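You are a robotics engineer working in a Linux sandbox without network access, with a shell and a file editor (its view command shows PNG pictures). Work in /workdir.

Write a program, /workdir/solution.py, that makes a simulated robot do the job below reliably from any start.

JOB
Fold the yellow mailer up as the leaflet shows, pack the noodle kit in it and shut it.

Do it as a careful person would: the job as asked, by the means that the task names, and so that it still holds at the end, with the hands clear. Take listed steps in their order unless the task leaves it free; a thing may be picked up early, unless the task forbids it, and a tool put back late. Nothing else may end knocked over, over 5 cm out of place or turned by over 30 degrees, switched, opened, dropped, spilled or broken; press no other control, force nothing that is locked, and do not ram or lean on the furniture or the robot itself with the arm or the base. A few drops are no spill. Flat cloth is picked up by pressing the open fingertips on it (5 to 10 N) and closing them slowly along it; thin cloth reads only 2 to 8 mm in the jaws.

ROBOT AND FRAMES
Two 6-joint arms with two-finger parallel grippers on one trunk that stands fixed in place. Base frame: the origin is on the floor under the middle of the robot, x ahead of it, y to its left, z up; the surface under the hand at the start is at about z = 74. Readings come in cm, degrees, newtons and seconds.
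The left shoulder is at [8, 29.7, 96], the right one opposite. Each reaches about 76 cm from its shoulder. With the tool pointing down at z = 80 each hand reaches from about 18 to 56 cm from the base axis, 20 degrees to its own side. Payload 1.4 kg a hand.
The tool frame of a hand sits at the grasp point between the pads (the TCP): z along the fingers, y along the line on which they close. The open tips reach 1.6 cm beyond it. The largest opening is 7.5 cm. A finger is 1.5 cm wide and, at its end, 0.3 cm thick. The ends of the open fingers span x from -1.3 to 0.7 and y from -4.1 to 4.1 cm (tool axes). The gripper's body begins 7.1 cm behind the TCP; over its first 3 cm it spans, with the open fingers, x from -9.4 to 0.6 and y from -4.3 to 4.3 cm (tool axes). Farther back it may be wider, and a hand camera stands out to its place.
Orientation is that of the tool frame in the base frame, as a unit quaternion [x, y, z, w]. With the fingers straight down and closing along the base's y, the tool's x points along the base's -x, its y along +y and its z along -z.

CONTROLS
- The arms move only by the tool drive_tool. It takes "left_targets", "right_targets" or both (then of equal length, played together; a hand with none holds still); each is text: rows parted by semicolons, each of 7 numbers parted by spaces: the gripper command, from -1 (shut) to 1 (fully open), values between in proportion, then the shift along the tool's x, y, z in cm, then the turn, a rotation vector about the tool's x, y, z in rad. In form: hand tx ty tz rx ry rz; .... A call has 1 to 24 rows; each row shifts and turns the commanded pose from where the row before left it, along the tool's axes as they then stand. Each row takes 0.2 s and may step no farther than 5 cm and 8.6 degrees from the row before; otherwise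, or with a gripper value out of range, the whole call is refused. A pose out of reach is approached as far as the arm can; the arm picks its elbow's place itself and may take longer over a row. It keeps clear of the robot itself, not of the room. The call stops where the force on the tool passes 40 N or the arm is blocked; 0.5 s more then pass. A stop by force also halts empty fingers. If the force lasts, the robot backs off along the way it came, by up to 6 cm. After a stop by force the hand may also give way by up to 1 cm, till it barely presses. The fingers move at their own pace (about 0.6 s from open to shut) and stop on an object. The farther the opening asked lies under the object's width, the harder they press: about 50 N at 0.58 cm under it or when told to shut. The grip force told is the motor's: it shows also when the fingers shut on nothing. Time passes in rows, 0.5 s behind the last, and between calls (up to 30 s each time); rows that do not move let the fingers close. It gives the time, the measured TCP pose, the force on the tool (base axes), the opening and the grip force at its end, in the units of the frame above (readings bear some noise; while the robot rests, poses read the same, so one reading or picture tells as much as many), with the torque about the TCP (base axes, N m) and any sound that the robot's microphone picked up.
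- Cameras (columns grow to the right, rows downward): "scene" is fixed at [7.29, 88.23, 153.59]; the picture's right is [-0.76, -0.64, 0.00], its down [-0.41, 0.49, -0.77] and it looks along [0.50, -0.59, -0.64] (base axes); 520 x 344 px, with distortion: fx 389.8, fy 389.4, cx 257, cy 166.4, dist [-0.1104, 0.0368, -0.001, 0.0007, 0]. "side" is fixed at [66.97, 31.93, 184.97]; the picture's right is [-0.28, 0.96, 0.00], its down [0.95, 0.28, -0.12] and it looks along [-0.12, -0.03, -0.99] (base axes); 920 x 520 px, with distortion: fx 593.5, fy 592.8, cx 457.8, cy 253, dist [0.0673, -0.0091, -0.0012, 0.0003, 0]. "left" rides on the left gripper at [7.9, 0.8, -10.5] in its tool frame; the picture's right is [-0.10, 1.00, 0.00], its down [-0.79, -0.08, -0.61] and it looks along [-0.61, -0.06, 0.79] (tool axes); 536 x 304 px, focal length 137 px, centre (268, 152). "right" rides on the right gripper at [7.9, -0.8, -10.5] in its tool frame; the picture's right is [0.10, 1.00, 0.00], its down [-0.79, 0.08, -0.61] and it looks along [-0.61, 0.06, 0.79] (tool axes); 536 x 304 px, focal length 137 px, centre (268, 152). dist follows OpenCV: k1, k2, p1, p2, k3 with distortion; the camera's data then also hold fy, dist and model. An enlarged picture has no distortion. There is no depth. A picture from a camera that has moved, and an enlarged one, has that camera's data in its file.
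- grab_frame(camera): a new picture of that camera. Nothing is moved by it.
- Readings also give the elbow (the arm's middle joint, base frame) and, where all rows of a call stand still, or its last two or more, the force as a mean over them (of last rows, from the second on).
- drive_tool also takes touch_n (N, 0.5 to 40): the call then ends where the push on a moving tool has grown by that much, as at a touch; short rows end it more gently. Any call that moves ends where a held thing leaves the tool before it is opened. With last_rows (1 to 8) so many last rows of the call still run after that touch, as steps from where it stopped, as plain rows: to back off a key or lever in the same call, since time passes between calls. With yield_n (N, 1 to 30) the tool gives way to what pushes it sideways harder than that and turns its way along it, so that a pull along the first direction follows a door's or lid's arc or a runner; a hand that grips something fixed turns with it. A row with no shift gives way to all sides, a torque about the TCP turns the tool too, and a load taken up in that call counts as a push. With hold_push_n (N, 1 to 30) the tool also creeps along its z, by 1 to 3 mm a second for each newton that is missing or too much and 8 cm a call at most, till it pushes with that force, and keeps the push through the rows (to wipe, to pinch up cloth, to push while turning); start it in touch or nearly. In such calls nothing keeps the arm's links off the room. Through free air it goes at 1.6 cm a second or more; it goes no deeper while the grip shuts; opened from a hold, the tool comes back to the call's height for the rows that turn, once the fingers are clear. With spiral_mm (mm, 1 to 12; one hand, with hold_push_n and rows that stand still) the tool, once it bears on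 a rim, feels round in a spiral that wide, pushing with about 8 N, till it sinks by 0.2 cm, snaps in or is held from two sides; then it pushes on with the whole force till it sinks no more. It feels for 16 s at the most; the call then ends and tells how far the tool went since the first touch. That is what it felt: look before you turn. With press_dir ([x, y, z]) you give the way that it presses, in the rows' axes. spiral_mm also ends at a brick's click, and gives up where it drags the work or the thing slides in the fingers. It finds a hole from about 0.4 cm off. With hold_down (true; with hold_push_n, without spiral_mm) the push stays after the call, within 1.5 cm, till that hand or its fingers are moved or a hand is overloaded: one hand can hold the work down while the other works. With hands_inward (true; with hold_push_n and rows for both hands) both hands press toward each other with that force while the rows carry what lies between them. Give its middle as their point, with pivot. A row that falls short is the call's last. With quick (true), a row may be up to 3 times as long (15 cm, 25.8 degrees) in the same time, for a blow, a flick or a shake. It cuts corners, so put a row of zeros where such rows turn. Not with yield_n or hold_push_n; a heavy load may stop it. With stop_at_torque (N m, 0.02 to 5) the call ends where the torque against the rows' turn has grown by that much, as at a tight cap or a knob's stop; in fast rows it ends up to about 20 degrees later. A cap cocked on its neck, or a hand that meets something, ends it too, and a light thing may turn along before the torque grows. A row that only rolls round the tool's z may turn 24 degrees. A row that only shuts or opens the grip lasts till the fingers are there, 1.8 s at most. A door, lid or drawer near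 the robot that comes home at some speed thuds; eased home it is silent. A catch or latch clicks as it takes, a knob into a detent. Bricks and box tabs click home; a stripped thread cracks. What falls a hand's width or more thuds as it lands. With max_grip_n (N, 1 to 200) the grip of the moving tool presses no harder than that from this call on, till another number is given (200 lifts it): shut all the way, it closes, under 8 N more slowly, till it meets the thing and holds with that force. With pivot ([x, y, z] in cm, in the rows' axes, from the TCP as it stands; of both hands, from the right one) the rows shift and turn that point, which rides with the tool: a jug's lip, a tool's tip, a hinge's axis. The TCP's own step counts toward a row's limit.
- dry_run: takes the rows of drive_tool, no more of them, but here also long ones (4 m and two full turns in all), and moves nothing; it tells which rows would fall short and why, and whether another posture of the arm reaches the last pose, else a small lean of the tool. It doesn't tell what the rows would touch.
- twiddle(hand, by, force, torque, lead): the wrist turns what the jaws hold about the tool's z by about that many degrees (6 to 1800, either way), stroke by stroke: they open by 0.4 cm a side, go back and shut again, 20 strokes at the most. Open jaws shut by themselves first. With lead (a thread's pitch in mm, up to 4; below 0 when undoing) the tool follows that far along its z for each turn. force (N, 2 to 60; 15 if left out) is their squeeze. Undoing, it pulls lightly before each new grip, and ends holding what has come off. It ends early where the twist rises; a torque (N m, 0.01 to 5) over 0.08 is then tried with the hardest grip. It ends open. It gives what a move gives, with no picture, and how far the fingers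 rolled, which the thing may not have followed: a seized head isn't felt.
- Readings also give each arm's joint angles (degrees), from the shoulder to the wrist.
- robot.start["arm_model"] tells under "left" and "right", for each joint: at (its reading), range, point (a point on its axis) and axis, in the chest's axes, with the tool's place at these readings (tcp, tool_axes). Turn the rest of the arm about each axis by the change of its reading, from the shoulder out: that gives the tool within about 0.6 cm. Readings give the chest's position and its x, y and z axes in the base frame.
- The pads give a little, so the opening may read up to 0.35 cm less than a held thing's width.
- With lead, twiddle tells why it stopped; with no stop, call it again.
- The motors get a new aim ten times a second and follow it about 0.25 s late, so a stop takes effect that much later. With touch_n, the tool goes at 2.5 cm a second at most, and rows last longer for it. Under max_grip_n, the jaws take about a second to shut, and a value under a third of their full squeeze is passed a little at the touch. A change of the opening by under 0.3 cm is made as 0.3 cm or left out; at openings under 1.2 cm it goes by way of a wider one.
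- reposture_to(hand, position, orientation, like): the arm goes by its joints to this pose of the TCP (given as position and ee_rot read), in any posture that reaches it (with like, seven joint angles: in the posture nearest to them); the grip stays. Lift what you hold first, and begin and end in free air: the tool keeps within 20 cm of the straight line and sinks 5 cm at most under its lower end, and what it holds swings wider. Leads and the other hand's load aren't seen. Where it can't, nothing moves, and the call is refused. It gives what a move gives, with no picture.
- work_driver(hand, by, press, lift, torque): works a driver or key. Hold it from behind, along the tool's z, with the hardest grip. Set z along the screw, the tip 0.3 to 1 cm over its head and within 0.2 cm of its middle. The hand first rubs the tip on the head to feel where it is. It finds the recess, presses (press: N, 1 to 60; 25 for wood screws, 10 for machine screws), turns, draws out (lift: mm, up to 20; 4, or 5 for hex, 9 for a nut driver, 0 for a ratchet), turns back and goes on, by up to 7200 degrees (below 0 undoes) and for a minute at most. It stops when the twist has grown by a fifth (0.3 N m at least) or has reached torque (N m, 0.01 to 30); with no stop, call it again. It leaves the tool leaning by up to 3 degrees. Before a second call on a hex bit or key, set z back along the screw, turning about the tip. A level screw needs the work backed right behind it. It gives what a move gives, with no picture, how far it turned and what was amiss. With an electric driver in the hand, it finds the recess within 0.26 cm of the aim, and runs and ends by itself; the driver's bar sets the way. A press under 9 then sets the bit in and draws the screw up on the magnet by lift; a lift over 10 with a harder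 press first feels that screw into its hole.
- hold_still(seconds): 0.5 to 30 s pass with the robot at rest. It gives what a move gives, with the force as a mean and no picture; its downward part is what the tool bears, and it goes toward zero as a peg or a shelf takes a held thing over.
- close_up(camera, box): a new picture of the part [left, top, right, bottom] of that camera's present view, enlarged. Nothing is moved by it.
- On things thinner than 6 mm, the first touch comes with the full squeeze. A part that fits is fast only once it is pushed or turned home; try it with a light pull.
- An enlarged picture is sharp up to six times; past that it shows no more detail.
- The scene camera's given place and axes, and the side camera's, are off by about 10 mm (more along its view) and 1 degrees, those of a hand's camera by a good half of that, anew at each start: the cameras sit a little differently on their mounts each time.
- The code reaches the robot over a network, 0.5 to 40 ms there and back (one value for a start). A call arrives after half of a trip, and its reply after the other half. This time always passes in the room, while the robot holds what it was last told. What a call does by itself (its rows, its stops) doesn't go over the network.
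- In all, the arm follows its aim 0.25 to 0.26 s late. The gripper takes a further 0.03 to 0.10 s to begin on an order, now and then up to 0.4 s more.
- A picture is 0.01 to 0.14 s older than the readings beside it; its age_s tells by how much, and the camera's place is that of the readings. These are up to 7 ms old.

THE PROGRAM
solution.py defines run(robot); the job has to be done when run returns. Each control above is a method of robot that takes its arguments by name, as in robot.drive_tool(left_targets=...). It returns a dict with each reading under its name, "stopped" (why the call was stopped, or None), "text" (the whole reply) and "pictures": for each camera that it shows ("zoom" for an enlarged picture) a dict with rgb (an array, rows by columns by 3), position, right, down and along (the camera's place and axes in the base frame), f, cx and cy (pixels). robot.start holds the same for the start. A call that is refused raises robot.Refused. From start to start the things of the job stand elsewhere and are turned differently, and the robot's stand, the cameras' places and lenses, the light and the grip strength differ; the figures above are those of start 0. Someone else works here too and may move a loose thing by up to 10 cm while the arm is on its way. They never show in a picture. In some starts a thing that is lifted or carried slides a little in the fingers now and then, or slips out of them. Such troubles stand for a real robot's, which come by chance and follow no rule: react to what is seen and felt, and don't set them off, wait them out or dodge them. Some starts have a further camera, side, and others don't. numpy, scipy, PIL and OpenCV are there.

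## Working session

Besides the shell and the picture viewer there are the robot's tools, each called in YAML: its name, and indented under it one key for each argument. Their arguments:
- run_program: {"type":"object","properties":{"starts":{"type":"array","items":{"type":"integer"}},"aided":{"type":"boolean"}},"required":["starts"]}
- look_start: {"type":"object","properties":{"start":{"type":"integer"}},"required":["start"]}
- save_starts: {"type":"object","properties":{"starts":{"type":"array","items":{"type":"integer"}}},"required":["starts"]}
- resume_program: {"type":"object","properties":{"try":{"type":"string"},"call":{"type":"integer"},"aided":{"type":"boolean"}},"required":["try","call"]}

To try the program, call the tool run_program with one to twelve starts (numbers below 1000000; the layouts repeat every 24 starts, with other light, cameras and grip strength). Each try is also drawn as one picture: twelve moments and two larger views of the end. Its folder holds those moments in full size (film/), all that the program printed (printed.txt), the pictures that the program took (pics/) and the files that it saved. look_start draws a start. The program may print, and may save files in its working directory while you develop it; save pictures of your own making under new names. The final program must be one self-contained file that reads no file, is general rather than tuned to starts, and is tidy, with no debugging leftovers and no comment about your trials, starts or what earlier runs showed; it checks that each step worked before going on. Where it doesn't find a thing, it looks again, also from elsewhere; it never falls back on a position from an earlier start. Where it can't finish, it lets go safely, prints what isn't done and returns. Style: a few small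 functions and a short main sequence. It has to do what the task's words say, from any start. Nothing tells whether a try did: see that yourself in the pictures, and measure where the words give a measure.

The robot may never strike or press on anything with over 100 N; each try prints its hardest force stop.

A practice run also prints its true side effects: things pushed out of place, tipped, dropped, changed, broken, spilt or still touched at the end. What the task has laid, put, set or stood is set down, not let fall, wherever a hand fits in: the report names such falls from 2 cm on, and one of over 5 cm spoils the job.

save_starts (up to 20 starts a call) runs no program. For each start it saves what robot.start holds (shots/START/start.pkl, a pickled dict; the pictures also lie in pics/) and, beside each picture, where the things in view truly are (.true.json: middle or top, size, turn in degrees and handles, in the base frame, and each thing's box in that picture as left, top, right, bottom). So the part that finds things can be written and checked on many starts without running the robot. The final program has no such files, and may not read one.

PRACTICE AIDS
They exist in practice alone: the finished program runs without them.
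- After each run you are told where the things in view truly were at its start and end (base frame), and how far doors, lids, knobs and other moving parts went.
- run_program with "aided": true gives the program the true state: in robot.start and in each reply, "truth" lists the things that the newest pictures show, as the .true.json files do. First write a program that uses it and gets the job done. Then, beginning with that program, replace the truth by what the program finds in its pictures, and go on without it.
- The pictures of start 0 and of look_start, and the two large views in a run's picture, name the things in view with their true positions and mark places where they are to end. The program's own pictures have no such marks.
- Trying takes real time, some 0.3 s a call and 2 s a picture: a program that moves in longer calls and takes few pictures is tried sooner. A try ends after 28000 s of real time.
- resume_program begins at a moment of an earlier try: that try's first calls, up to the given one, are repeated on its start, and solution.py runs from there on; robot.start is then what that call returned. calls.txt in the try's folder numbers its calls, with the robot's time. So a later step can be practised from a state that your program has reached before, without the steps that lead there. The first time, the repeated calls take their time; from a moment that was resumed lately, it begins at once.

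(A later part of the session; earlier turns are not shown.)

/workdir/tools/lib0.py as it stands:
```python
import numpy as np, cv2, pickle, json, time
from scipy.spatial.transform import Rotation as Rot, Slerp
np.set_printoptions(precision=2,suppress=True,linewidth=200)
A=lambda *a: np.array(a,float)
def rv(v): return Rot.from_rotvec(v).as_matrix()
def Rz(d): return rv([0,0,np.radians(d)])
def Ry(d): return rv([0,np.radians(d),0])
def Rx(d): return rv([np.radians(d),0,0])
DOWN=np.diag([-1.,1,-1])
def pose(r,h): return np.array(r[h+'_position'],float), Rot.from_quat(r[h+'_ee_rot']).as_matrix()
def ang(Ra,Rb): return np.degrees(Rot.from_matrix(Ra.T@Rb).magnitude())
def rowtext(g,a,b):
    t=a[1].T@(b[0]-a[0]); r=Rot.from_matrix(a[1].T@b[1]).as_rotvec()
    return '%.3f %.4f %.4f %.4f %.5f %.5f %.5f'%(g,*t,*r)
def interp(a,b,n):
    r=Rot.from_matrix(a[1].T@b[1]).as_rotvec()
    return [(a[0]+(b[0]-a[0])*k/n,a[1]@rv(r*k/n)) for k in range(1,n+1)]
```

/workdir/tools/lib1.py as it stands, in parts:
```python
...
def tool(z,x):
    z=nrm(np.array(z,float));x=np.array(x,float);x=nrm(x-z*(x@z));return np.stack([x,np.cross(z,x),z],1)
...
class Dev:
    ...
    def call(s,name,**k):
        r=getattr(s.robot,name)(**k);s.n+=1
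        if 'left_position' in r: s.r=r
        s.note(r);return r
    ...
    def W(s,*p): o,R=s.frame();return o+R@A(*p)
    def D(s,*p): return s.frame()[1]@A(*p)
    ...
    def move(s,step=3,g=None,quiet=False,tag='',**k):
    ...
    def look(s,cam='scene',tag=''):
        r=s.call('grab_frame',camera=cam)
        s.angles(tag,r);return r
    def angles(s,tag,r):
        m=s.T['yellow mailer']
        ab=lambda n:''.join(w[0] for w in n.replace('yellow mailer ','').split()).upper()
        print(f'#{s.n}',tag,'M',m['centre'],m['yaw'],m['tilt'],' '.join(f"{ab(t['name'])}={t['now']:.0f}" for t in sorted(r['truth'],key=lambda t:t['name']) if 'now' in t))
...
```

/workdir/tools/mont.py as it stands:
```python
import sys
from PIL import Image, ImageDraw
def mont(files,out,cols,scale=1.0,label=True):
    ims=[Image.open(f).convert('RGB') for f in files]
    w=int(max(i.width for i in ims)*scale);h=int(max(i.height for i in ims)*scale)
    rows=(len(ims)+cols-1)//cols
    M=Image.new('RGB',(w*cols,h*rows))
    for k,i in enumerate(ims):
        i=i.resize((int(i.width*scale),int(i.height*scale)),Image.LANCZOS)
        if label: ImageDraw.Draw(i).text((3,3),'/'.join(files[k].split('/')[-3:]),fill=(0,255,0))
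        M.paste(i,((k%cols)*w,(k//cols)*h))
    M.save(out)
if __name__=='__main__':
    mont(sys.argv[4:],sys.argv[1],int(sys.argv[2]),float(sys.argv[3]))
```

```bash
cd /workdir; D=$(ls -d runs/* | tail -1); cat $(find $D -name log.txt) | sed 's/BW.*RIW/RIW/' | cut -c1-130; python3 tools/mont.py v/a.png 4 .8 $(ls $D/pics/*.png | grep -v 000_)
```

```text
#1  l tipM [-3.89 -0.07 10.07] err [ 0.11 -0.07  0.07] F [ 0.94 -1.08 -0.4 ] w 0.0 
#2  l tipM [-3.85 -0.25  0.3 ] err [ 0.15 -0.25  1.1 ] F [-3.34 -0.33 19.1 ] w 0.0 
== g0 side 10 z -0.11428571428571425
#25 try 6 r tipM [22.38 -0.32 -0.1 ] err [ 1.38 -0.32 -0.08] F [ 4.58 -1.08  0.7 ] w 3.84 
#26  r tipM [22.34 -0.38 -0.14] err [ 1.84 -0.38 -0.11] F [ 5.06 -0.94  0.  ] w 3.85 
#27  r tipM [22.31 -0.41 -0.08] err [ 1.81 -0.41 -0.25] F [5.18 1.9  0.  ] w 3.84 
#28  r tipM [22.29 -0.41  0.17] err [ 1.79 -0.41 -0.2 ] F [ 5.62  1.09 -0.4 ] w 3.85 
#29  M [37.1, 2.7, 74.1] -106.0 0 RIW=0 ROW=1 RWT=0
#30  r tipM [22.29 -0.41  0.4 ] err [ 1.79 -0.41 -0.27] F [ 4.16  1.09 -1.2 ] w 3.84 
#31  r tipM [22.25 -0.39  0.91] err [ 1.75 -0.39 -0.26] F [ 3.58  0.2  -1.  ] w 3.84 
#32  r tipM [20.81  0.11  1.94] err [ 0.31  0.11 -0.04] F [ 0.07 -0.6  -0.8 ] w 3.8 
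#33  M [37.1, 2.7, 74.1] -106.0 0 RIW=1 ROW=0 RWT=0
== g0 side 20 z -0.05357142857142855
#53 try 4 r tipM [22.31 -0.2   0.2 ] err [ 1.31 -0.2   0.04] F [5.63 0.68 8.1 ] w 3.83 
#54  r tipM [22.22 -0.22  0.14] err [ 1.72 -0.22 -0.01] F [ 7.33  1.27 10.1 ] w 3.85 
#55  r tipM [22.2  -0.21  0.18] err [ 1.7  -0.21 -0.18] F [7.07 1.82 5.7 ] w 3.85 
#56  r tipM [21.25 -0.13  0.52] err [ 0.75 -0.13 -0.03] F [ 0.58 -0.56  1.  ] w 3.8 
#57  M [37.0, 2.7, 74.1] -106.0 0 RIW=0 ROW=0 RWT=-0
#58  r tipM [21.02  0.07  0.79] err [ 0.52  0.07 -0.07] F [ 0.08  0.44 -0.5 ] w 3.8 
#59  r tipM [20.92  0.09  1.35] err [ 0.42  0.09 -0.01] F [ 0.05  1.26 -1.  ] w 3.8 
#60  r tipM [20.8   0.04  2.05] err [ 0.39  0.07 -0.11] F [-1.48  0.82 -0.1 ] w 3.8 
#61  M [37.0, 2.6, 74.1] -106.0 0 RIW=0 ROW=0 RWT=-0
== g0 side 35 z 0.16428571428571434
#78 try 3 r tipM [22.43 -0.2   0.27] err [ 1.43 -0.2  -0.17] F [18.02  4.65 24.9 ] w 3.83 
#79  r tipM [22.32 -0.23  0.19] err [ 1.82 -0.23 -0.24] F [20.7   4.37 30.8 ] w 3.84 
#80  r tipM [22.32 -0.2   0.24] err [ 1.82 -0.2  -0.4 ] F [18.25  3.47 22.3 ] w 3.84 
#81  r tipM [22.32 -0.18  0.27] err [ 1.82 -0.18 -0.57] F [16.36  2.82 18.4 ] w 3.85 
#82  M [37.0, 2.6, 74.1] -106.0 0 RIW=0 ROW=0 RWT=-0
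#83  r tipM [22.32 -0.16  0.34] err [ 1.82 -0.16 -0.79] F [11.41  3.38  9.  ] w 3.86 
#84  r tipM [21.02 -0.03  1.45] err [ 0.43 -0.06 -0.18] F [ 0.21 -0.36 -1.4 ] w 3.8 
#85  r tipM [20.69  0.1   2.28] err [ 0.28  0.13 -0.16] F [-0.67 -0.19 -0.4 ] w 3.8 
#86  M [37.0, 2.6, 74.1] -106.0 0 RIW=0 ROW=0 RWT=-0
== g0 side 50 z 0.1428571428571429
#101 try 2 r tipM [22.89 -0.32  0.38] err [ 0.94 -0.28 -0.09] F [20.42  2.42 17.3 ] w 3.8 
#102  r tipM [23.08 -0.26  0.45] err [0. 0. 0.] F [4.6  2.46 5.  ] w 3.8 stopped in row 2 (right hand): the force on the tool pass
#104  r tipM [22.93 -0.39  0.53] err [ 0.17 -0.52 -0.14] F [8.98 0.6  7.2 ] w 3.8 
#105  r tipM [22.75 -0.55  0.61] err [ 0.38 -0.57 -0.26] F [ 7.71 -0.39  7.3 ] w 3.81 
#106  M [38.3, 7.9, 74.1] -106.0 0 RIW=0 ROW=0 RWT=-0
#107  r tipM [22.64 -0.35  0.67] err [ 0.34 -0.63 -0.51] F [10.04  0.67  8.4 ] w 3.81 
#108  r tipM [22.56 -0.39  0.82] err [ 0.51 -0.44 -0.85] F [6.28 2.03 0.9 ] w 3.83 
#109  r tipM [20.46 -0.03  2.09] err [-0.24 -0.08 -0.38] F [ 0.07  0.12 -0.8 ] w 3.8 
#110  M [39.3, 11.3, 74.1] -107.0 0 RIW=-0 RLW=0 ROW=0 RWT=-0
== g-1 side 0 z -0.017857142857142794
#136 try 7 r tipM [22.23 -0.15  0.  ] err [ 1.2  -0.05 -0.01] F [ 4.91  0.35 -0.6 ] w 0.0 
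#137  r tipM [22.26 -0.15  0.  ] err [ 1.66 -0.18 -0.01] F [ 4.51 -0.71  0.4 ] w 0.0 
#138  r tipM [22.2  -0.18  0.1 ] err [ 1.7  -0.18 -0.11] F [ 5.41  0.09 -0.2 ] w 0.0 
#139  r tipM [22.24 -0.12  0.24] err [ 1.65 -0.15 -0.17] F [ 4.21  0.24 -0.9 ] w 0.0 
#140  M [39.3, 11.2, 74.1] -107.0 0 RIW=1 RLW=0 ROW=0 RWT=1
#141  r tipM [22.22 -0.16  0.55] err [ 1.72 -0.16 -0.16] F [ 3.84  2.85 -1.1 ] w 0.0 
#142  r tipM [20.75 -0.13  1.03] err [ 0.25 -0.13 -0.18] F [ 0.45  0.24 -2.1 ] w 0.0 
#143  r tipM [20.37  0.11  1.83] err [-0.13  0.11 -0.18] F [-0.53  0.36 -0.3 ] w 0.0 
#144  M [39.3, 11.2, 74.1] -107.0 0 RIW=1 RLW=0 ROW=0 RWT=0
== g-1 side 14 z 0.08214285714285713
#160 try 2 r tipM [22.04  0.05  0.34] err [ 1.04  0.05 -0.08] F [ 7.21  2.41 11.5 ] w 0.0 
#161  r tipM [21.97  0.04  0.34] err [ 1.47  0.04 -0.07] F [ 7.64  3.38 10.8 ] w 0.0 
#162  r tipM [20.67  0.08  0.59] err [ 0.17  0.08 -0.03] F [ 0.24 -0.45  0.8 ] w 0.0 
#163  r tipM [20.38  0.2   0.72] err [-0.12  0.2  -0.09] F [-0.02  0.41 -0.7 ] w 0.0 
#164  M [39.3, 11.1, 74.1] -107.0 0 RIW=0 RLW=0 ROW=0 RWT=-0
#165  r tipM [20.32  0.21  0.99] err [-0.18  0.21 -0.12] F [-0.89 -0.17 -1.  ] w 0.0 
#166  r tipM [20.4   0.15  1.47] err [-0.1   0.15 -0.14] F [-0.7   0.93 -1.2 ] w 0.0 
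#167  r tipM [20.32  0.2   2.31] err [-0.18  0.2  -0.1 ] F [-0.48 -0.15 -0.2 ] w 0.0 
#168  M [39.3, 11.1, 74.1] -107.0 0 RIW=0 RLW=0 ROW=0 RWT=-0
== g-1 side 29 z 0.4000000000000001
#186 try 4 r tipM [22.25 -0.2   0.52] err [ 0.84 -0.22 -0.09] F [10.68  2.01 16.8 ] w 0.0 
#187  r tipM [21.69 -0.36  0.58] err [ 0.87 -0.36 -0.03] F [ 9.04  0.88 14.4 ] w 0.0 
#188  r tipM [20.97 -0.39  0.7 ] err [ 0.47 -0.39 -0.11] F [ 4.08 -1.37  5.8 ] w 0.0 
#189  r tipM [20.42  0.02  0.89] err [-0.08  0.02 -0.12] F [ 0.59 -0.55  0.6 ] w 0.0 
#190  M [39.4, 11.8, 74.1] -107.0 0 RIW=0 RLW=0 ROW=0 RWT=-0
#191  r tipM [20.31  0.2   1.17] err [-0.19  0.2  -0.14] F [-0.11  0.7  -0.7 ] w 0.0 
#192  r tipM [20.23  0.15  1.67] err [-0.27  0.15 -0.14] F [-0.57  0.14 -1.5 ] w 0.0 
#193  r tipM [20.29  0.09  2.56] err [-0.21  0.09 -0.05] F [-0.03  0.1  -1.5 ] w 0.0 
#194  M [39.4, 11.8, 74.1] -107.0 0 RIW=0 RLW=0 ROW=0 RWT=-0
```

View /workdir/v/a.png

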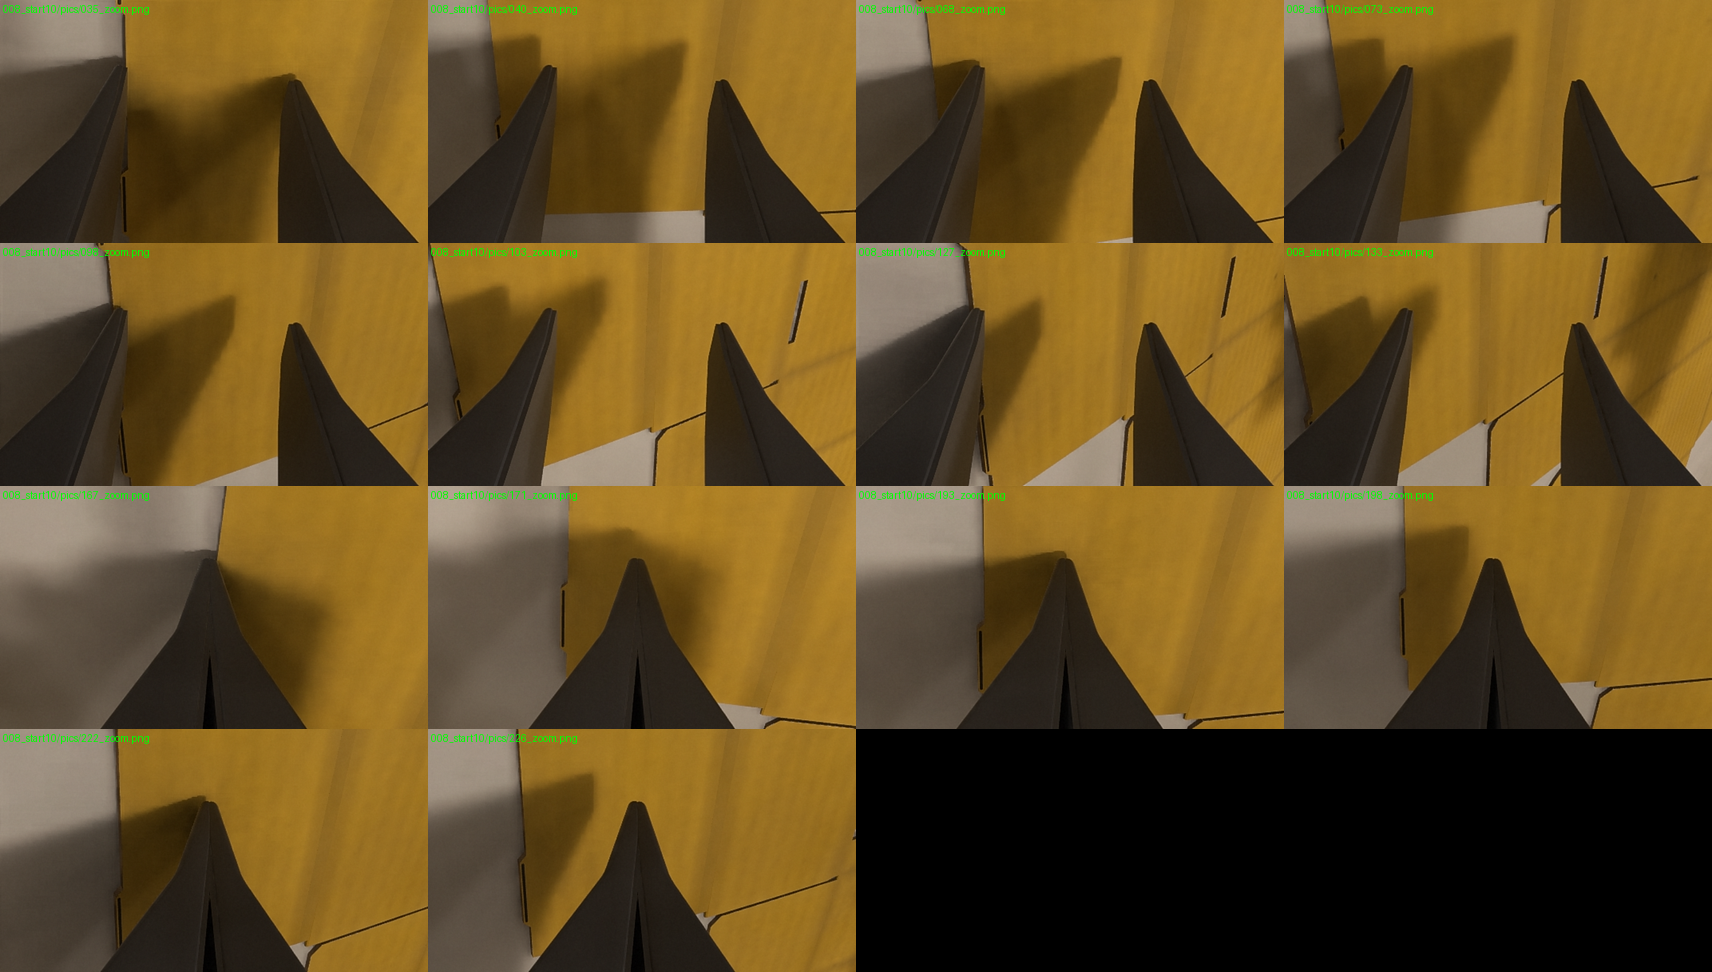

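```bash
cd /workdir; cat > exp.py <<'E'
def run(robot):
    d=Dev(robot)
    RL=tool(d.D(0.4,0.1,-1),[-1,0.6,0])
    d.move(left=[(d.W(-6,0,10),RL)],g=-1)
    d.move(left=[(d.W(-6,0,2),RL),(d.W(-6,0,-.8),RL)],step=1)
    g=0
    def P(x,z,t):
        t=np.radians(t);R=tool(d.D(-np.sin(t),0,-np.cos(t)),d.D(0,-1,0))
        off=R[:,1]*(g+1)*3.75/2
        if off@d.D(1,0,0)<0: off=-off
        return d.W(x,0,z)-off,R
    d.move(right=[P(25,5,9)],g=g)
    d.move(right=[P(24,1,9),P(24,-.03,9)],step=1)
    d.move(right=[P(20.5,-.03,9)],step=.5)
    d.move(right=[P(20.5,.7,14),P(20.7,1.5,22),P(20.8,2.3,30),P(20.8,3,38),P(20,3.5,45),P(18.5,4,45)])
    d.angles('',d.call('close_up',camera='right',box=[200,100,340,200]))
    for a in (30,60,90,110):
        t=np.radians(a)
        d.move(right=[P(10.6+5*np.cos(t),5*np.sin(t),45) if a>30 else P(17,4,45)],step=1)
        d.look(tag='held %d'%a)
        if a>30:
            d.move(right=[P(19,3,45)],step=1)
            d.look(tag='free')
    d.call('hold_still',seconds=10)
    d.look(tag='10s')
    d.call('hold_still',seconds=30)
    d.look(tag='40s')
E
cat tools/lib0.py tools/lib1.py exp.py > solution.py
cat > tools/last.sh <<'E'
#!/bin/bash
# usage: last.sh cols scale
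cd /workdir; D=$(ls -d runs/* | tail -1); echo $D; cat $(find $D -name log.txt) | cut -c1-${W:-190}; tail -5 $D/printed.txt
python3 tools/mont.py v/a.png ${1:-4} ${2:-.8} $(ls $D/pics/*.png | grep -v 000_ | grep "${G:-png}")
E
chmod +x tools/last.sh
```

```text
(no output)
```

run_program:
  starts: [10]
  aided: true

```text
start 10: the program ran to its end; ended at 68 s after 25 calls; force stops 0; side effects: kit is still touched; picture: runs/009_start10/film.png
truly, at the start (base frame, cm): yellow mailer middle [37.1, 2.7, 74.1], turned -106.0 degrees; noodle kit middle [67.0, -23.2, 75.9], turned 130.0 degrees; yellow mailer inside top [37.5, 2.6, 74.2], turned -106.0 degrees; yellow mailer right inner wall middle [31.6, -16.9, 74.1], turned to 0.0 degrees (shut 90.0, open 0.0); yellow mailer right wall top middle [32.5, -13.7, 74.1], turned to 0.0 degrees (shut 90.0, open 0.0); yellow mailer right back ear middle [42.7, -12.7, 74.1], turned to 0.0 degrees (shut 90.0, open 0.0); yellow mailer right outer wall middle [33.4, -10.5, 74.1], turned to 0.0 degrees (shut 90.0, open 0.0); yellow mailer left front ear middle [31.5, 18.1, 74.1], turned to -0.0 degrees (shut 90.0, open 0.0); yellow mailer front wall middle [27.8, 5.3, 74.1], turned to 0.0 degrees (shut 90.0, open 0.0); yellow mailer left outer wall middle [40.8, 15.9, 74.1], turned to 0.0 degrees (shut 90.0, open 0.0); yellow mailer left wall top middle [41.7, 19.1, 74.1], turned to 0.0 degrees (shut 90.0, open 0.0); yellow mailer right lid wing middle [52.6, -14.3, 74.1], turned to 0.0 degrees (shut 90.0, open 0.0); yellow mailer left inner wall middle [42.6, 22.3, 74.1], turned to 0.0 degrees (shut 90.0, open 0.0); yellow mailer right front ear middle [24.3, -7.5, 74.1], turned to -0.0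 degrees (shut 90.0, open 0.0); yellow mailer left back ear middle [49.9, 12.9, 74.1], turned to 0.0 degrees (shut 90.0, open 0.0); yellow mailer back wall middle [46.4, 0.1, 74.1], turned to -0.0 degrees (shut 90.0, open 0.0)
truly, at the end (base frame, cm): yellow mailer middle [37.0, 2.6, 74.1], turned -106.0 degrees; noodle kit middle [67.0, -23.2, 75.9], turned 130.0 degrees; yellow mailer inside top [37.4, 2.5, 74.2], turned -106.0 degrees; yellow mailer right inner wall middle [31.5, -17.0, 74.2], turned to 0.8 degrees (shut 90.0, open 0.0); yellow mailer right wall top middle [32.4, -13.8, 74.1], turned to 0.7 degrees (shut 90.0, open 0.0); yellow mailer left outer wall middle [40.7, 15.7, 74.1], turned to 0.0 degrees (shut 90.0, open 0.0); yellow mailer right outer wall middle [33.3, -10.6, 74.1], turned to -0.0 degrees (shut 90.0, open 0.0); yellow mailer left wall top middle [41.6, 19.0, 74.1], turned to -0.0 degrees (shut 90.0, open 0.0); yellow mailer left back ear middle [49.8, 12.8, 74.1], turned to 0.0 degrees (shut 90.0, open 0.0); yellow mailer left front ear middle [31.4, 18.0, 74.1], turned to 0.0 degrees (shut 90.0, open 0.0); yellow mailer right back ear middle [42.6, -12.8, 74.1], turned to -0.0 degrees (shut 90.0, open 0.0); yellow mailer right front ear middle [24.2, -7.7, 74.1], turned to -0.0 degrees (shut 90.0, open 0.0); yellow mailer back wall middle [46.4, -0.1, 74.1], turned to 0.0 degrees (shut 90.0, open 0.0); yellow mailer front wall middle [27.7, 5.2, 74.1], turned to 0.0 degrees (shut 90.0, open 0.0); yellow mailer left inner wall middle [42.5, 22.1, 74.1], turned to -0.0 degrees (shut 90.0, open 0.0); yellow mailer left lid wing middle [59.1, 8.9, 74.1], turned to 0.0 degrees (shut 90.0, open 0.0)
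truly, parts that move: yellow mailer right inner wall turns from 90 (shut) to 0 (open) degrees: 0 at the start, 0 to 0.8 on the way, 0.8 at the end; yellow mailer right wall top turns from 90 (shut) to 0 (open) degrees: 0 at the start, 0 to 0.7 on the way, 0.7 at the end; yellow mailer right back ear turns from 90 (shut) to 0 (open) degrees: 0 at the start, 0 to 0 on the way, -0 at the end; yellow mailer right outer wall turns from 90 (shut) to 0 (open) degrees: 0 at the start, 0 to 0 on the way, -0 at the end; yellow mailer left front ear turns from 90 (shut) to 0 (open) degrees: -0 at the start, -0 to -0 on the way, 0 at the end; yellow mailer front wall turns from 90 (shut) to 0 (open) degrees: 0 at the start, 0 to 0 on the way, 0 at the end; yellow mailer left outer wall turns from 90 (shut) to 0 (open) degrees: 0 at the start, 0 to 0 on the way, 0 at the end; yellow mailer left wall top turns from 90 (shut) to 0 (open) degrees: 0 at the start, 0 to 0 on the way, -0 at the end
```

```bash
cd /workdir; tools/last.sh | sed 's/BW.*RIW/RIW/'
```

```text
runs/009_start10
#1  l tipM [-5.91 -0.05 10.04] err [ 0.09 -0.05  0.04] F [ 1.15 -0.4  -0.2 ] w 0.0 
#2  l tipM [-5.81 -0.05  0.35] err [ 0.19 -0.05  1.15] F [-5.12  0.09 20.  ] w 0.0 
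#3  r tipM [22.97 -0.03  5.47] err [-0.18 -0.03  0.17] F [ 0.11 -0.38  0.8 ] w 3.8 
#4  r tipM [22.32 -0.02  0.5 ] err [ 0.17 -0.02  0.23] F [0.07 0.85 0.5 ] w 3.8 
#5  r tipM [20.4  -0.14  0.13] err [ 1.75 -0.14 -0.13] F [6.37 1.   2.7 ] w 3.84 
#6  r tipM [17.43  0.06  5.15] err [ 0.26  0.06 -0.17] F [-0.62 -0.39 -0.5 ] w 3.8 
#7  M [37.1, 2.7, 74.1] -106.0 0 RIW=1 ROW=-0 RWT=1
#8  r tipM [15.84 -0.2   5.36] err [ 0.17 -0.2   0.04] F [-0.11 -0.34  0.6 ] w 3.8 
#9 held 30 M [37.1, 2.7, 74.1] -106.0 0 RIW=1 ROW=-0 RWT=1
#10  r tipM [11.91 -0.21  5.72] err [ 0.13 -0.21  0.07] F [0.33 0.3  0.3 ] w 3.8 
#11 held 60 M [37.1, 2.7, 74.1] -106.0 0 RIW=1 ROW=-0 RWT=1
#12  r tipM [17.62 -0.1   4.2 ] err [-0.05 -0.1  -0.12] F [-0.14  0.48  0.4 ] w 3.8 
#13 free M [37.1, 2.7, 74.1] -106.0 0 RIW=1 ROW=-0 RWT=1
#14  r tipM [ 9.42 -0.25  6.32] err [ 0.15 -0.25 -0.01] F [-0.55 -0.26  0.  ] w 3.8 
#15 held 90 M [37.1, 2.7, 74.1] -106.0 0 RIW=1 ROW=-0 RWT=1
#16  r tipM [17.74  0.14  4.24] err [ 0.06  0.14 -0.08] F [-0.18  0.26 -0.5 ] w 3.8 
#17 free M [37.1, 2.7, 74.1] -106.0 0 RIW=1 ROW=-0 RWT=1
#18  r tipM [ 7.72 -0.25  5.96] err [ 0.15 -0.25 -0.06] F [ 0.7  -0.63  0.6 ] w 3.8 
#19 held 110 M [37.1, 2.7, 74.1] -106.0 0 RIW=1 ROW=-0 RWT=1
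#20  r tipM [17.49  0.04  4.27] err [-0.06 -0.03 -0.05] F [-0.06  0.19 -0.5 ] w 3.8 
#21 free M [37.0, 2.6, 74.1] -106.0 0 RIW=1 ROW=-0 RWT=1
#23 10s M [37.0, 2.6, 74.1] -106.0 0 RIW=1 ROW=-0 RWT=1
#25 40s M [37.0, 2.6, 74.1] -106.0 0 RIW=1 ROW=-0 RWT=1
```

View /workdir/v/a.png

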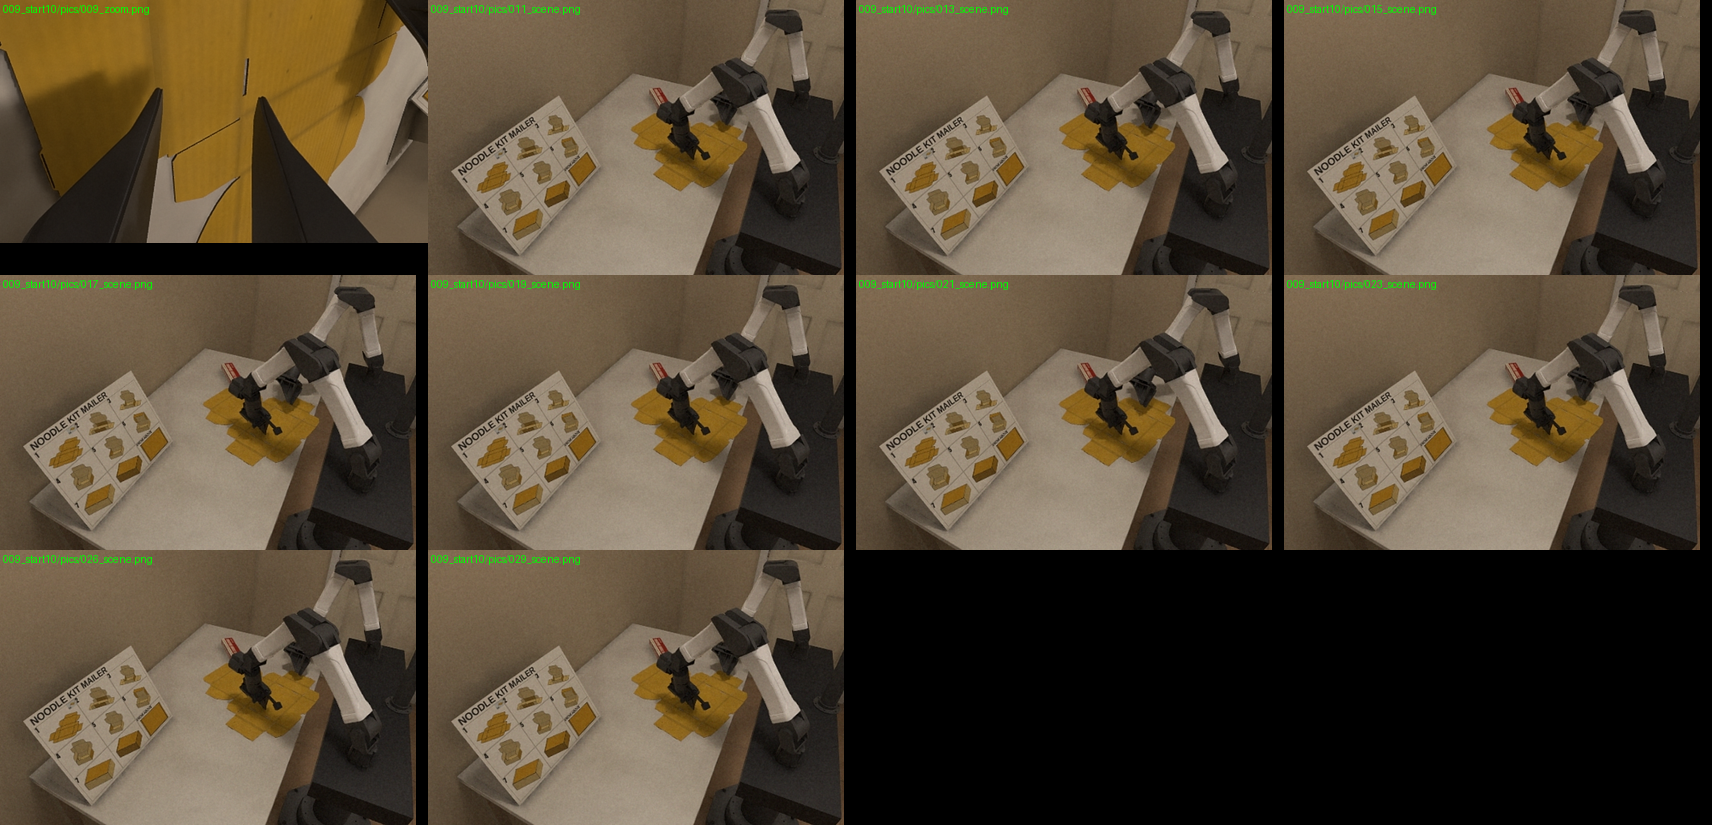

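```bash
cd /workdir; cat > exp.py <<'E'
def run(robot):
    d=Dev(robot)
    R0=tool([0,0,-1],d.D(0,-1,0))
    d.move(left=[(d.W(0,0,10),R0)],g=1)
    d.move(left=[(d.W(0,0,2),R0),(d.W(0,0,-.1),R0)],step=1)
    d.move(left=[(A(32.5,2.7,73.9),DOWN)],step=.5)
    d.look()
    d.move(left=[(A(32.5,2.7,80),DOWN)],step=1)
    d.look()
    RL=tool(d.D(0.4,-0.25,-1),[-.3,1,0])
    d.move(left=[(d.W(-6,3.5,8),RL)],g=-1)
    d.move(left=[(d.W(-6,3.5,2),RL),(d.W(-6,3.5,-.6),RL)],step=1)
    def P(y,z,t,x=5):
        t=np.radians(t);R=tool(d.D(-.3,np.sin(t),-np.cos(t)),d.D(1,0,0))
        return d.W(x,y,z),R
    d.move(right=[P(-15,10,20)],g=-1)
    d.move(right=[P(-14.5,0,20),P(-13,-2.5,20)],step=1)
    d.move(right=[P(-10.5,-1.5,20)],step=.5)
    d.look()
    d.move(right=[P(-10.5,1,25),P(-10,2.5,25)],step=.5)
    d.look()
    for a in (60,90,110,130):
        t=np.radians(a)
        d.move(right=[P(-6.6-4.5*np.cos(t),4.5*np.sin(t),30)],step=1)
        d.look(tag='held %d'%a)
        d.move(right=[P(-13,3,30)],step=1)
        d.look(tag='free')
    d.call('hold_still',seconds=10)
    d.look(tag='10s')
    d.call('hold_still',seconds=30)
    d.look(tag='40s')
E
cat tools/lib0.py tools/lib1.py exp.py > solution.py
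```

```text
(no output)
```

run_program:
  starts: [10]
  aided: true

```text
start 10: the program ran to its end; ended at 80 s after 34 calls; force stops 0; side effects: kit is still touched; picture: runs/010_start10/film.png
truly, at the start (base frame, cm): yellow mailer middle [37.1, 2.7, 74.1], turned -106.0 degrees; noodle kit middle [67.0, -23.2, 75.9], turned 130.0 degrees; yellow mailer inside top [37.5, 2.6, 74.2], turned -106.0 degrees; yellow mailer right inner wall middle [31.6, -16.9, 74.1], turned to 0.0 degrees (shut 90.0, open 0.0); yellow mailer right wall top middle [32.5, -13.7, 74.1], turned to 0.0 degrees (shut 90.0, open 0.0); yellow mailer right back ear middle [42.7, -12.7, 74.1], turned to 0.0 degrees (shut 90.0, open 0.0); yellow mailer right outer wall middle [33.4, -10.5, 74.1], turned to 0.0 degrees (shut 90.0, open 0.0); yellow mailer left front ear middle [31.5, 18.1, 74.1], turned to -0.0 degrees (shut 90.0, open 0.0); yellow mailer front wall middle [27.8, 5.3, 74.1], turned to 0.0 degrees (shut 90.0, open 0.0); yellow mailer left outer wall middle [40.8, 15.9, 74.1], turned to 0.0 degrees (shut 90.0, open 0.0); yellow mailer left wall top middle [41.7, 19.1, 74.1], turned to 0.0 degrees (shut 90.0, open 0.0); yellow mailer right lid wing middle [52.6, -14.3, 74.1], turned to 0.0 degrees (shut 90.0, open 0.0); yellow mailer left inner wall middle [42.6, 22.3, 74.1], turned to 0.0 degrees (shut 90.0, open 0.0); yellow mailer right front ear middle [24.3, -7.5, 74.1], turned to -0.0 degrees (shut 90.0, open 0.0); yellow mailer left back ear middle [49.9, 12.9, 74.1], turned to 0.0 degrees (shut 90.0, open 0.0); yellow mailer back wall middle [46.4, 0.1, 74.1], turned to -0.0 degrees (shut 90.0, open 0.0)
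truly, at the end (base frame, cm): yellow mailer middle [35.0, 2.2, 74.1], turned -104.0 degrees; noodle kit middle [67.0, -23.2, 75.9], turned 130.0 degrees; yellow mailer inside top [35.4, 2.1, 74.2], turned -104.0 degrees; yellow mailer left outer wall middle [38.3, 15.5, 74.1], turned to 0.1 degrees (shut 90.0, open 0.0); yellow mailer left back ear middle [47.5, 12.8, 74.1], turned to 0.0 degrees (shut 90.0, open 0.0); yellow mailer back wall middle [44.4, -0.1, 74.1], turned to 0.0 degrees (shut 90.0, open 0.0); yellow mailer left wall top middle [39.1, 18.7, 74.1], turned to -0.0 degrees (shut 90.0, open 0.0); yellow mailer right front ear middle [22.5, -8.3, 74.1], turned to 0.0 degrees (shut 90.0, open 0.0); yellow mailer left inner wall middle [40.0, 21.9, 74.1], turned to -0.0 degrees (shut 90.0, open 0.0); yellow mailer left front ear middle [29.0, 17.5, 74.1], turned to 0.0 degrees (shut 90.0, open 0.0); yellow mailer front wall middle [25.6, 4.6, 74.1], turned to 0.1 degrees (shut 90.0, open 0.0); yellow mailer left lid wing middle [56.9, 9.2, 74.1], turned to 0.0 degrees (shut 90.0, open 0.0); yellow mailer lid middle [53.7, -2.5, 74.1], turned to -0.0 degrees (shut 90.0, open 0.0); yellow mailer right outer wall middle [31.6, -11.1, 74.1], turned to 0.0 degrees (shut 90.0, open 0.0); yellow mailer right wall top middle [30.8, -14.3, 74.1], turned to -0.0 degrees (shut 90.0, open 0.0); yellow mailer right inner wall middle [30.0, -17.5, 74.1], turned to -0.0 degrees (shut 90.0, open 0.0)
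truly, parts that move: yellow mailer right inner wall turns from 90 (shut) to 0 (open) degrees: 0 at the start, 0 to 0 on the way, -0 at the end; yellow mailer right wall top turns from 90 (shut) to 0 (open) degrees: 0 at the start, 0 to 0 on the way, -0 at the end; yellow mailer right back ear turns from 90 (shut) to 0 (open) degrees: 0 at the start, 0 to 0 on the way, 0 at the end; yellow mailer right outer wall turns from 90 (shut) to 0 (open) degrees: 0 at the start, 0 to 0 on the way, 0 at the end; yellow mailer left front ear turns from 90 (shut) to 0 (open) degrees: -0 at the start, -0 to -0 on the way, 0 at the end; yellow mailer front wall turns from 90 (shut) to 0 (open) degrees: 0 at the start, 0 to 0.1 on the way, 0.1 at the end; yellow mailer left outer wall turns from 90 (shut) to 0 (open) degrees: 0 at the start, 0 to 0.1 on the way, 0.1 at the end; yellow mailer left wall top turns from 90 (shut) to 0 (open) degrees: 0 at the start, 0 to 0 on the way, -0 at the end
```

```bash
cd /workdir; tools/last.sh
```

```text
runs/010_start10
#1  l tipM [ 0.04  0.14 10.01] err [0.04 0.14 0.01] F [ 0.44 -1.54 -0.9 ] w 7.5 
#2  l tipM [0.18 0.01 0.34] err [0.18 0.01 0.44] F [-1.35 -1.11  3.9 ] w 7.49 
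#3  l tipM [ 0.49 -1.39  0.43] err [0.3  1.45 0.53] F [-1.84  4.49 13.7 ] w 7.48 
#4  M [35.3, 2.2, 74.1] -104.0 0 BW=0 FW=0 LBE=0 LFE=0 LIW=0 LOW=0 LWT=0 L=0 RBE=0 RFE=0 RIW=-0 ROW=0 RWT=-0
#5  l tipM [ 0.11 -2.66  5.97] err [-0.04 -0.01 -0.03] F [ 0.39  0.51 -1.1 ] w 7.5 
#6  M [35.1, 2.2, 74.1] -104.0 0 BW=0 FW=0 LBE=0 LFE=0 LIW=0 LOW=-0 LWT=0 L=-0 RBE=0 RFE=0 RIW=-0 ROW=0 RWT=-0
#7  l tipM [-6.06  3.57  8.01] err [-0.06  0.07  0.01] F [-0.24 -1.5   0.  ] w 0.0 
#8  l tipM [-5.96  3.57  0.17] err [0.04 0.07 0.77] F [-1.58  0.12  7.5 ] w 0.0 
#9  r tipM [  6.93 -12.51  11.12] err [1.95 2.4  1.12] F [0.87 0.22 0.6 ] w 0.0  right hand out of reach, approached as far as the arm can: row 10 (row 10: the arm would meet the robot's bod
#10  r tipM [  7.02 -12.51   6.2 ] err [2.02 0.49 8.7 ] F [ 0.41 -0.82  0.5 ] w 0.0  right hand out of reach, approached as far as the arm can: row 6 (row 6: the arm would meet the robot's b
#11  r tipM [ 7.4  -9.82  6.89] err [2.4  0.68 8.39] F [-0.07 -0.53 -0.6 ] w 0.0 
#12  M [35.0, 2.2, 74.1] -104.0 0 BW=0 FW=0 LBE=0 LFE=0 LIW=0 LLW=0 LOW=0 LWT=0 L=-0 RFE=0 RIW=-0 ROW=0 RWT=-0
#13  r tipM [ 7.57 -9.32 10.69] err [2.57 0.68 8.19] F [ 0.97 -0.58 -0.6 ] w 0.0 
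#14  M [35.0, 2.2, 74.1] -104.0 0 BW=0 FW=0 LBE=0 LFE=0 LIW=0 LLW=0 LOW=0 LWT=0 L=-0 RFE=0 RIW=-0 ROW=0 RWT=-0
#15  r tipM [ 7.71 -8.06 11.95] err [2.71 0.79 8.06] F [-0.61  0.36  0.4 ] w 0.0 
#16 held 60 M [35.0, 2.2, 74.1] -104.0 0 BW=0 FW=0 LBE=0 LFE=0 LIW=0 LLW=0 LOW=0 LWT=0 L=-0 RFE=0 RIW=-0 ROW=0 RWT=-0
#17  r tipM [  7.01 -12.18  11.53] err [2.01 0.82 8.53] F [ 1.    0.97 -0.7 ] w 0.0 
#18 free M [35.0, 2.2, 74.1] -104.0 0 BW=0 FW=0 LBE=0 LFE=0 LIW=0 LLW=0 LOW=0 LWT=0 L=-0 RFE=0 RIW=-0 ROW=0 RWT=-0
#19  r tipM [ 8.27 -5.64 12.56] err [3.27 0.96 8.06] F [-0.95 -1.16 -0.9 ] w 0.0 
#20 held 90 M [35.0, 2.2, 74.1] -104.0 0 BW=0 FW=0 LBE=0 LFE=0 LIW=0 LLW=0 LOW=0 LWT=0 L=-0 RFE=0 RIW=-0 ROW=0 RWT=-0
#21  r tipM [  7.15 -12.    11.5 ] err [2.15 1.   8.5 ] F [ 0.36  0.19 -0.4 ] w 0.0 
#22 free M [35.0, 2.2, 74.1] -104.0 0 BW=0 FW=0 LBE=0 LFE=0 LIW=0 LLW=0 LOW=0 LWT=0 L=-0 RFE=0 RIW=-0 ROW=0 RWT=-0
#23  r tipM [ 8.47 -4.2  12.26] err [3.47 0.86 8.03] F [-0.1  -0.44 -1.2 ] w 0.0 
#24 held 110 M [35.0, 2.2, 74.1] -104.0 0 BW=0 FW=0 LBE=0 LFE=0 LIW=0 LLW=0 LOW=0 LWT=0 L=-0 RFE=0 RIW=-0 ROW=0 RWT=-0
#25  r tipM [  7.06 -12.12  11.49] err [2.06 0.88 8.49] F [ 1.21  0.1  -1.2 ] w 0.0 
#26 free M [35.0, 2.2, 74.1] -104.0 0 BW=0 FW=0 LBE=0 LFE=0 LIW=0 LLW=0 LOW=0 LWT=0 L=-0 RFE=0 RIW=-0 ROW=0 RWT=-0
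#27  r tipM [ 8.73 -2.82 11.51] err [3.73 0.88 8.06] F [ 0.41 -0.   -0.1 ] w 0.0 
#28 held 130 M [35.0, 2.2, 74.1] -104.0 0 BW=0 FW=0 LBE=0 LFE=0 LIW=0 LLW=0 LOW=0 LWT=0 L=-0 RFE=0 RIW=-0 ROW=0 RWT=-0
#29  r tipM [  6.99 -12.09  11.37] err [1.99 0.91 8.37] F [ 0.32  0.8  -0.8 ] w 0.0 
#30 free M [35.0, 2.2, 74.1] -104.0 0 BW=0 FW=0 LBE=0 LFE=0 LIW=0 LLW=0 LOW=0 LWT=0 L=-0 RFE=0 RIW=-0 ROW=0 RWT=-0
#32 10s M [35.0, 2.2, 74.1] -104.0 0 BW=0 FW=0 LBE=0 LFE=0 LIW=-0 LLW=0 LOW=0 LWT=0 L=-0 RFE=0 RIW=-0 ROW=0 RWT=-0
#34 40s M [35.0, 2.2, 74.1] -104.0 0 BW=0 FW=0 LBE=0 LFE=0 LIW=-0 LLW=0 LOW=0 LWT=-0 L=-0 RFE=0 RIW=-0 ROW=0 RWT=-0
```

View /workdir/v/a.png

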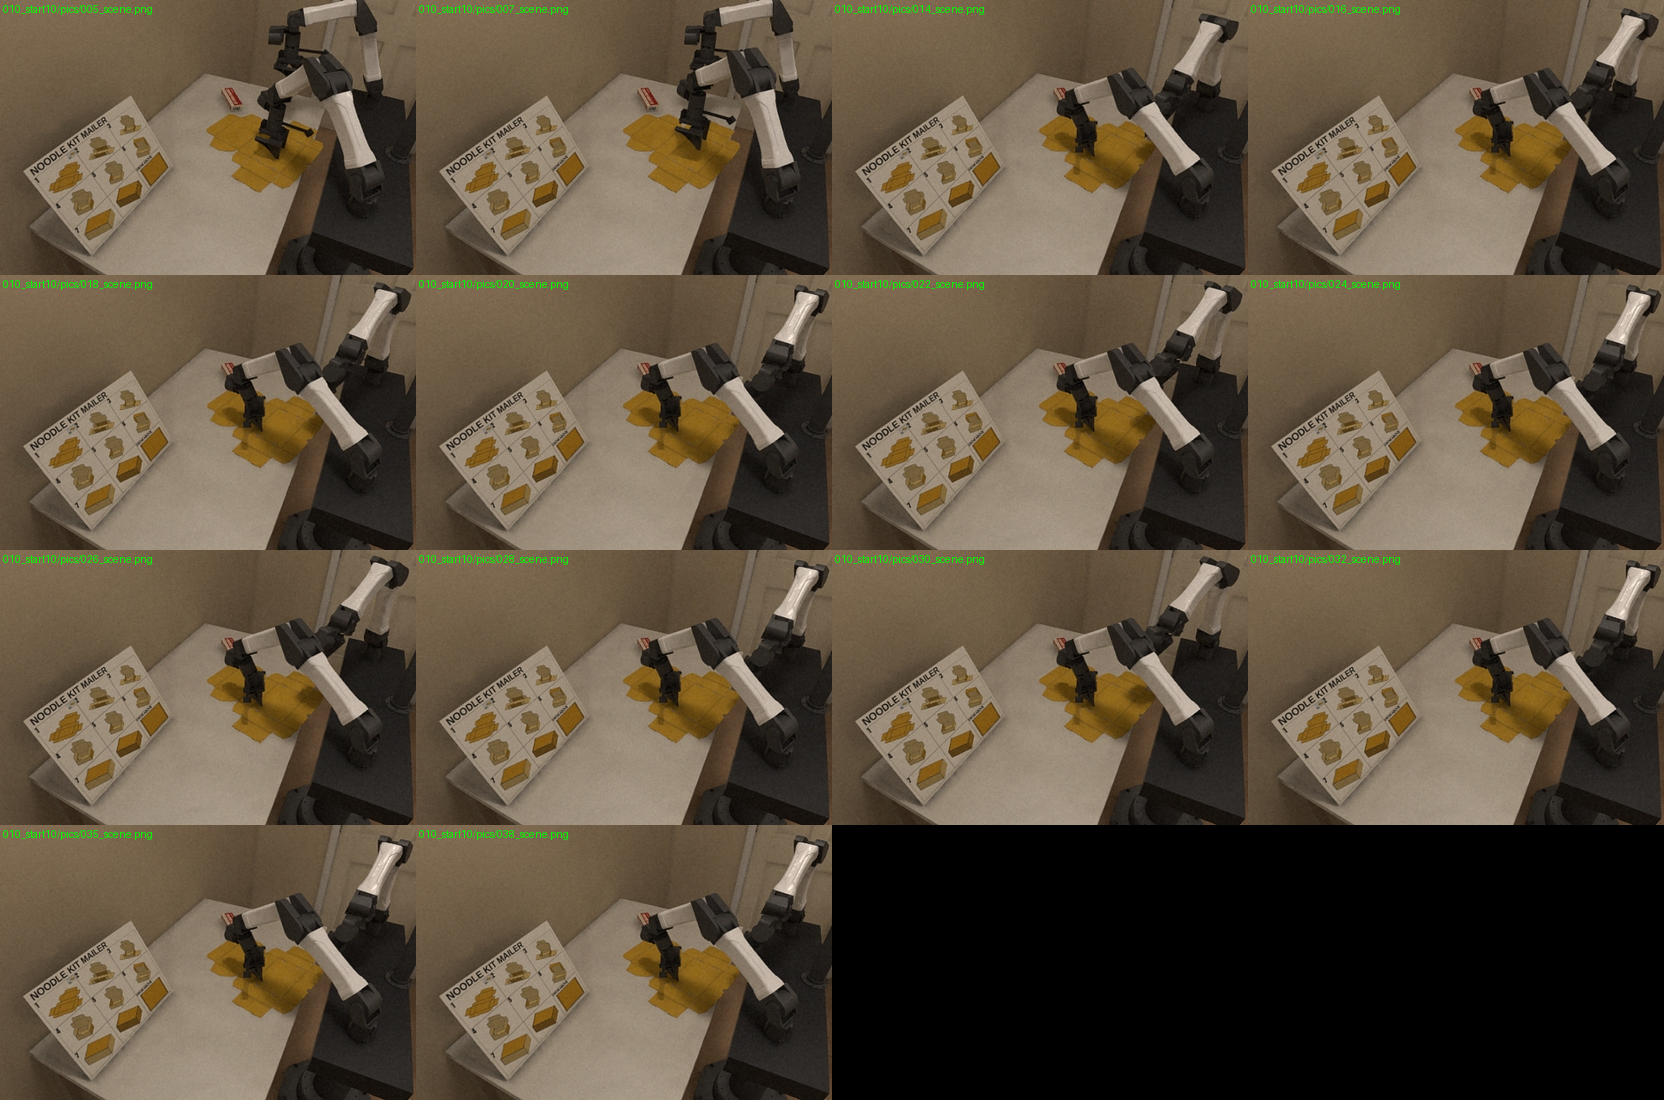

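```bash
cd /workdir; cat > exp.py <<'E'
def run(robot):
    d=Dev(robot)
    RL=tool([0.1,-.3,-1],[-1,0.3,0])
    d.move(left=[(d.W(3,2,8),RL)],g=-1)
    d.move(left=[(d.W(3,2,2),RL),(d.W(3,2,-.6),RL)],step=1)
    def P(x,z,t,y=4):
        t=np.radians(t);R=tool(d.D(np.sin(t),0.2,-np.cos(t)),d.D(0,-1,0))
        return d.W(x,y,z),R
    d.move(right=[P(-26,10,30)],g=-1)
    d.move(right=[P(-25,0,30),P(-24.5,-2,30)],step=1)
    d.move(right=[P(-22,-1.5,35)],step=.5)
    d.look()
    d.move(right=[P(-21,1,40),P(-19,2.5,40)],step=.5)
    d.look()
    d.move(right=[P(-16,3,40,0)],step=.5)
    d.look()
    for a in (60,90,110,130,150):
        t=np.radians(a)
        d.move(right=[P(-10.6-4.5*np.cos(t),4.5*np.sin(t),35,0)],step=1)
        d.look(tag='held %d'%a)
        d.move(right=[P(-13,5,35,0),P(-18,3,35,0)],step=1)
        d.look(tag='free')
    d.call('hold_still',seconds=10)
    d.look(tag='10s')
    d.call('hold_still',seconds=30)
    d.look(tag='40s')
E
cat tools/lib0.py tools/lib1.py exp.py > solution.py
```

```text
(no output)
```

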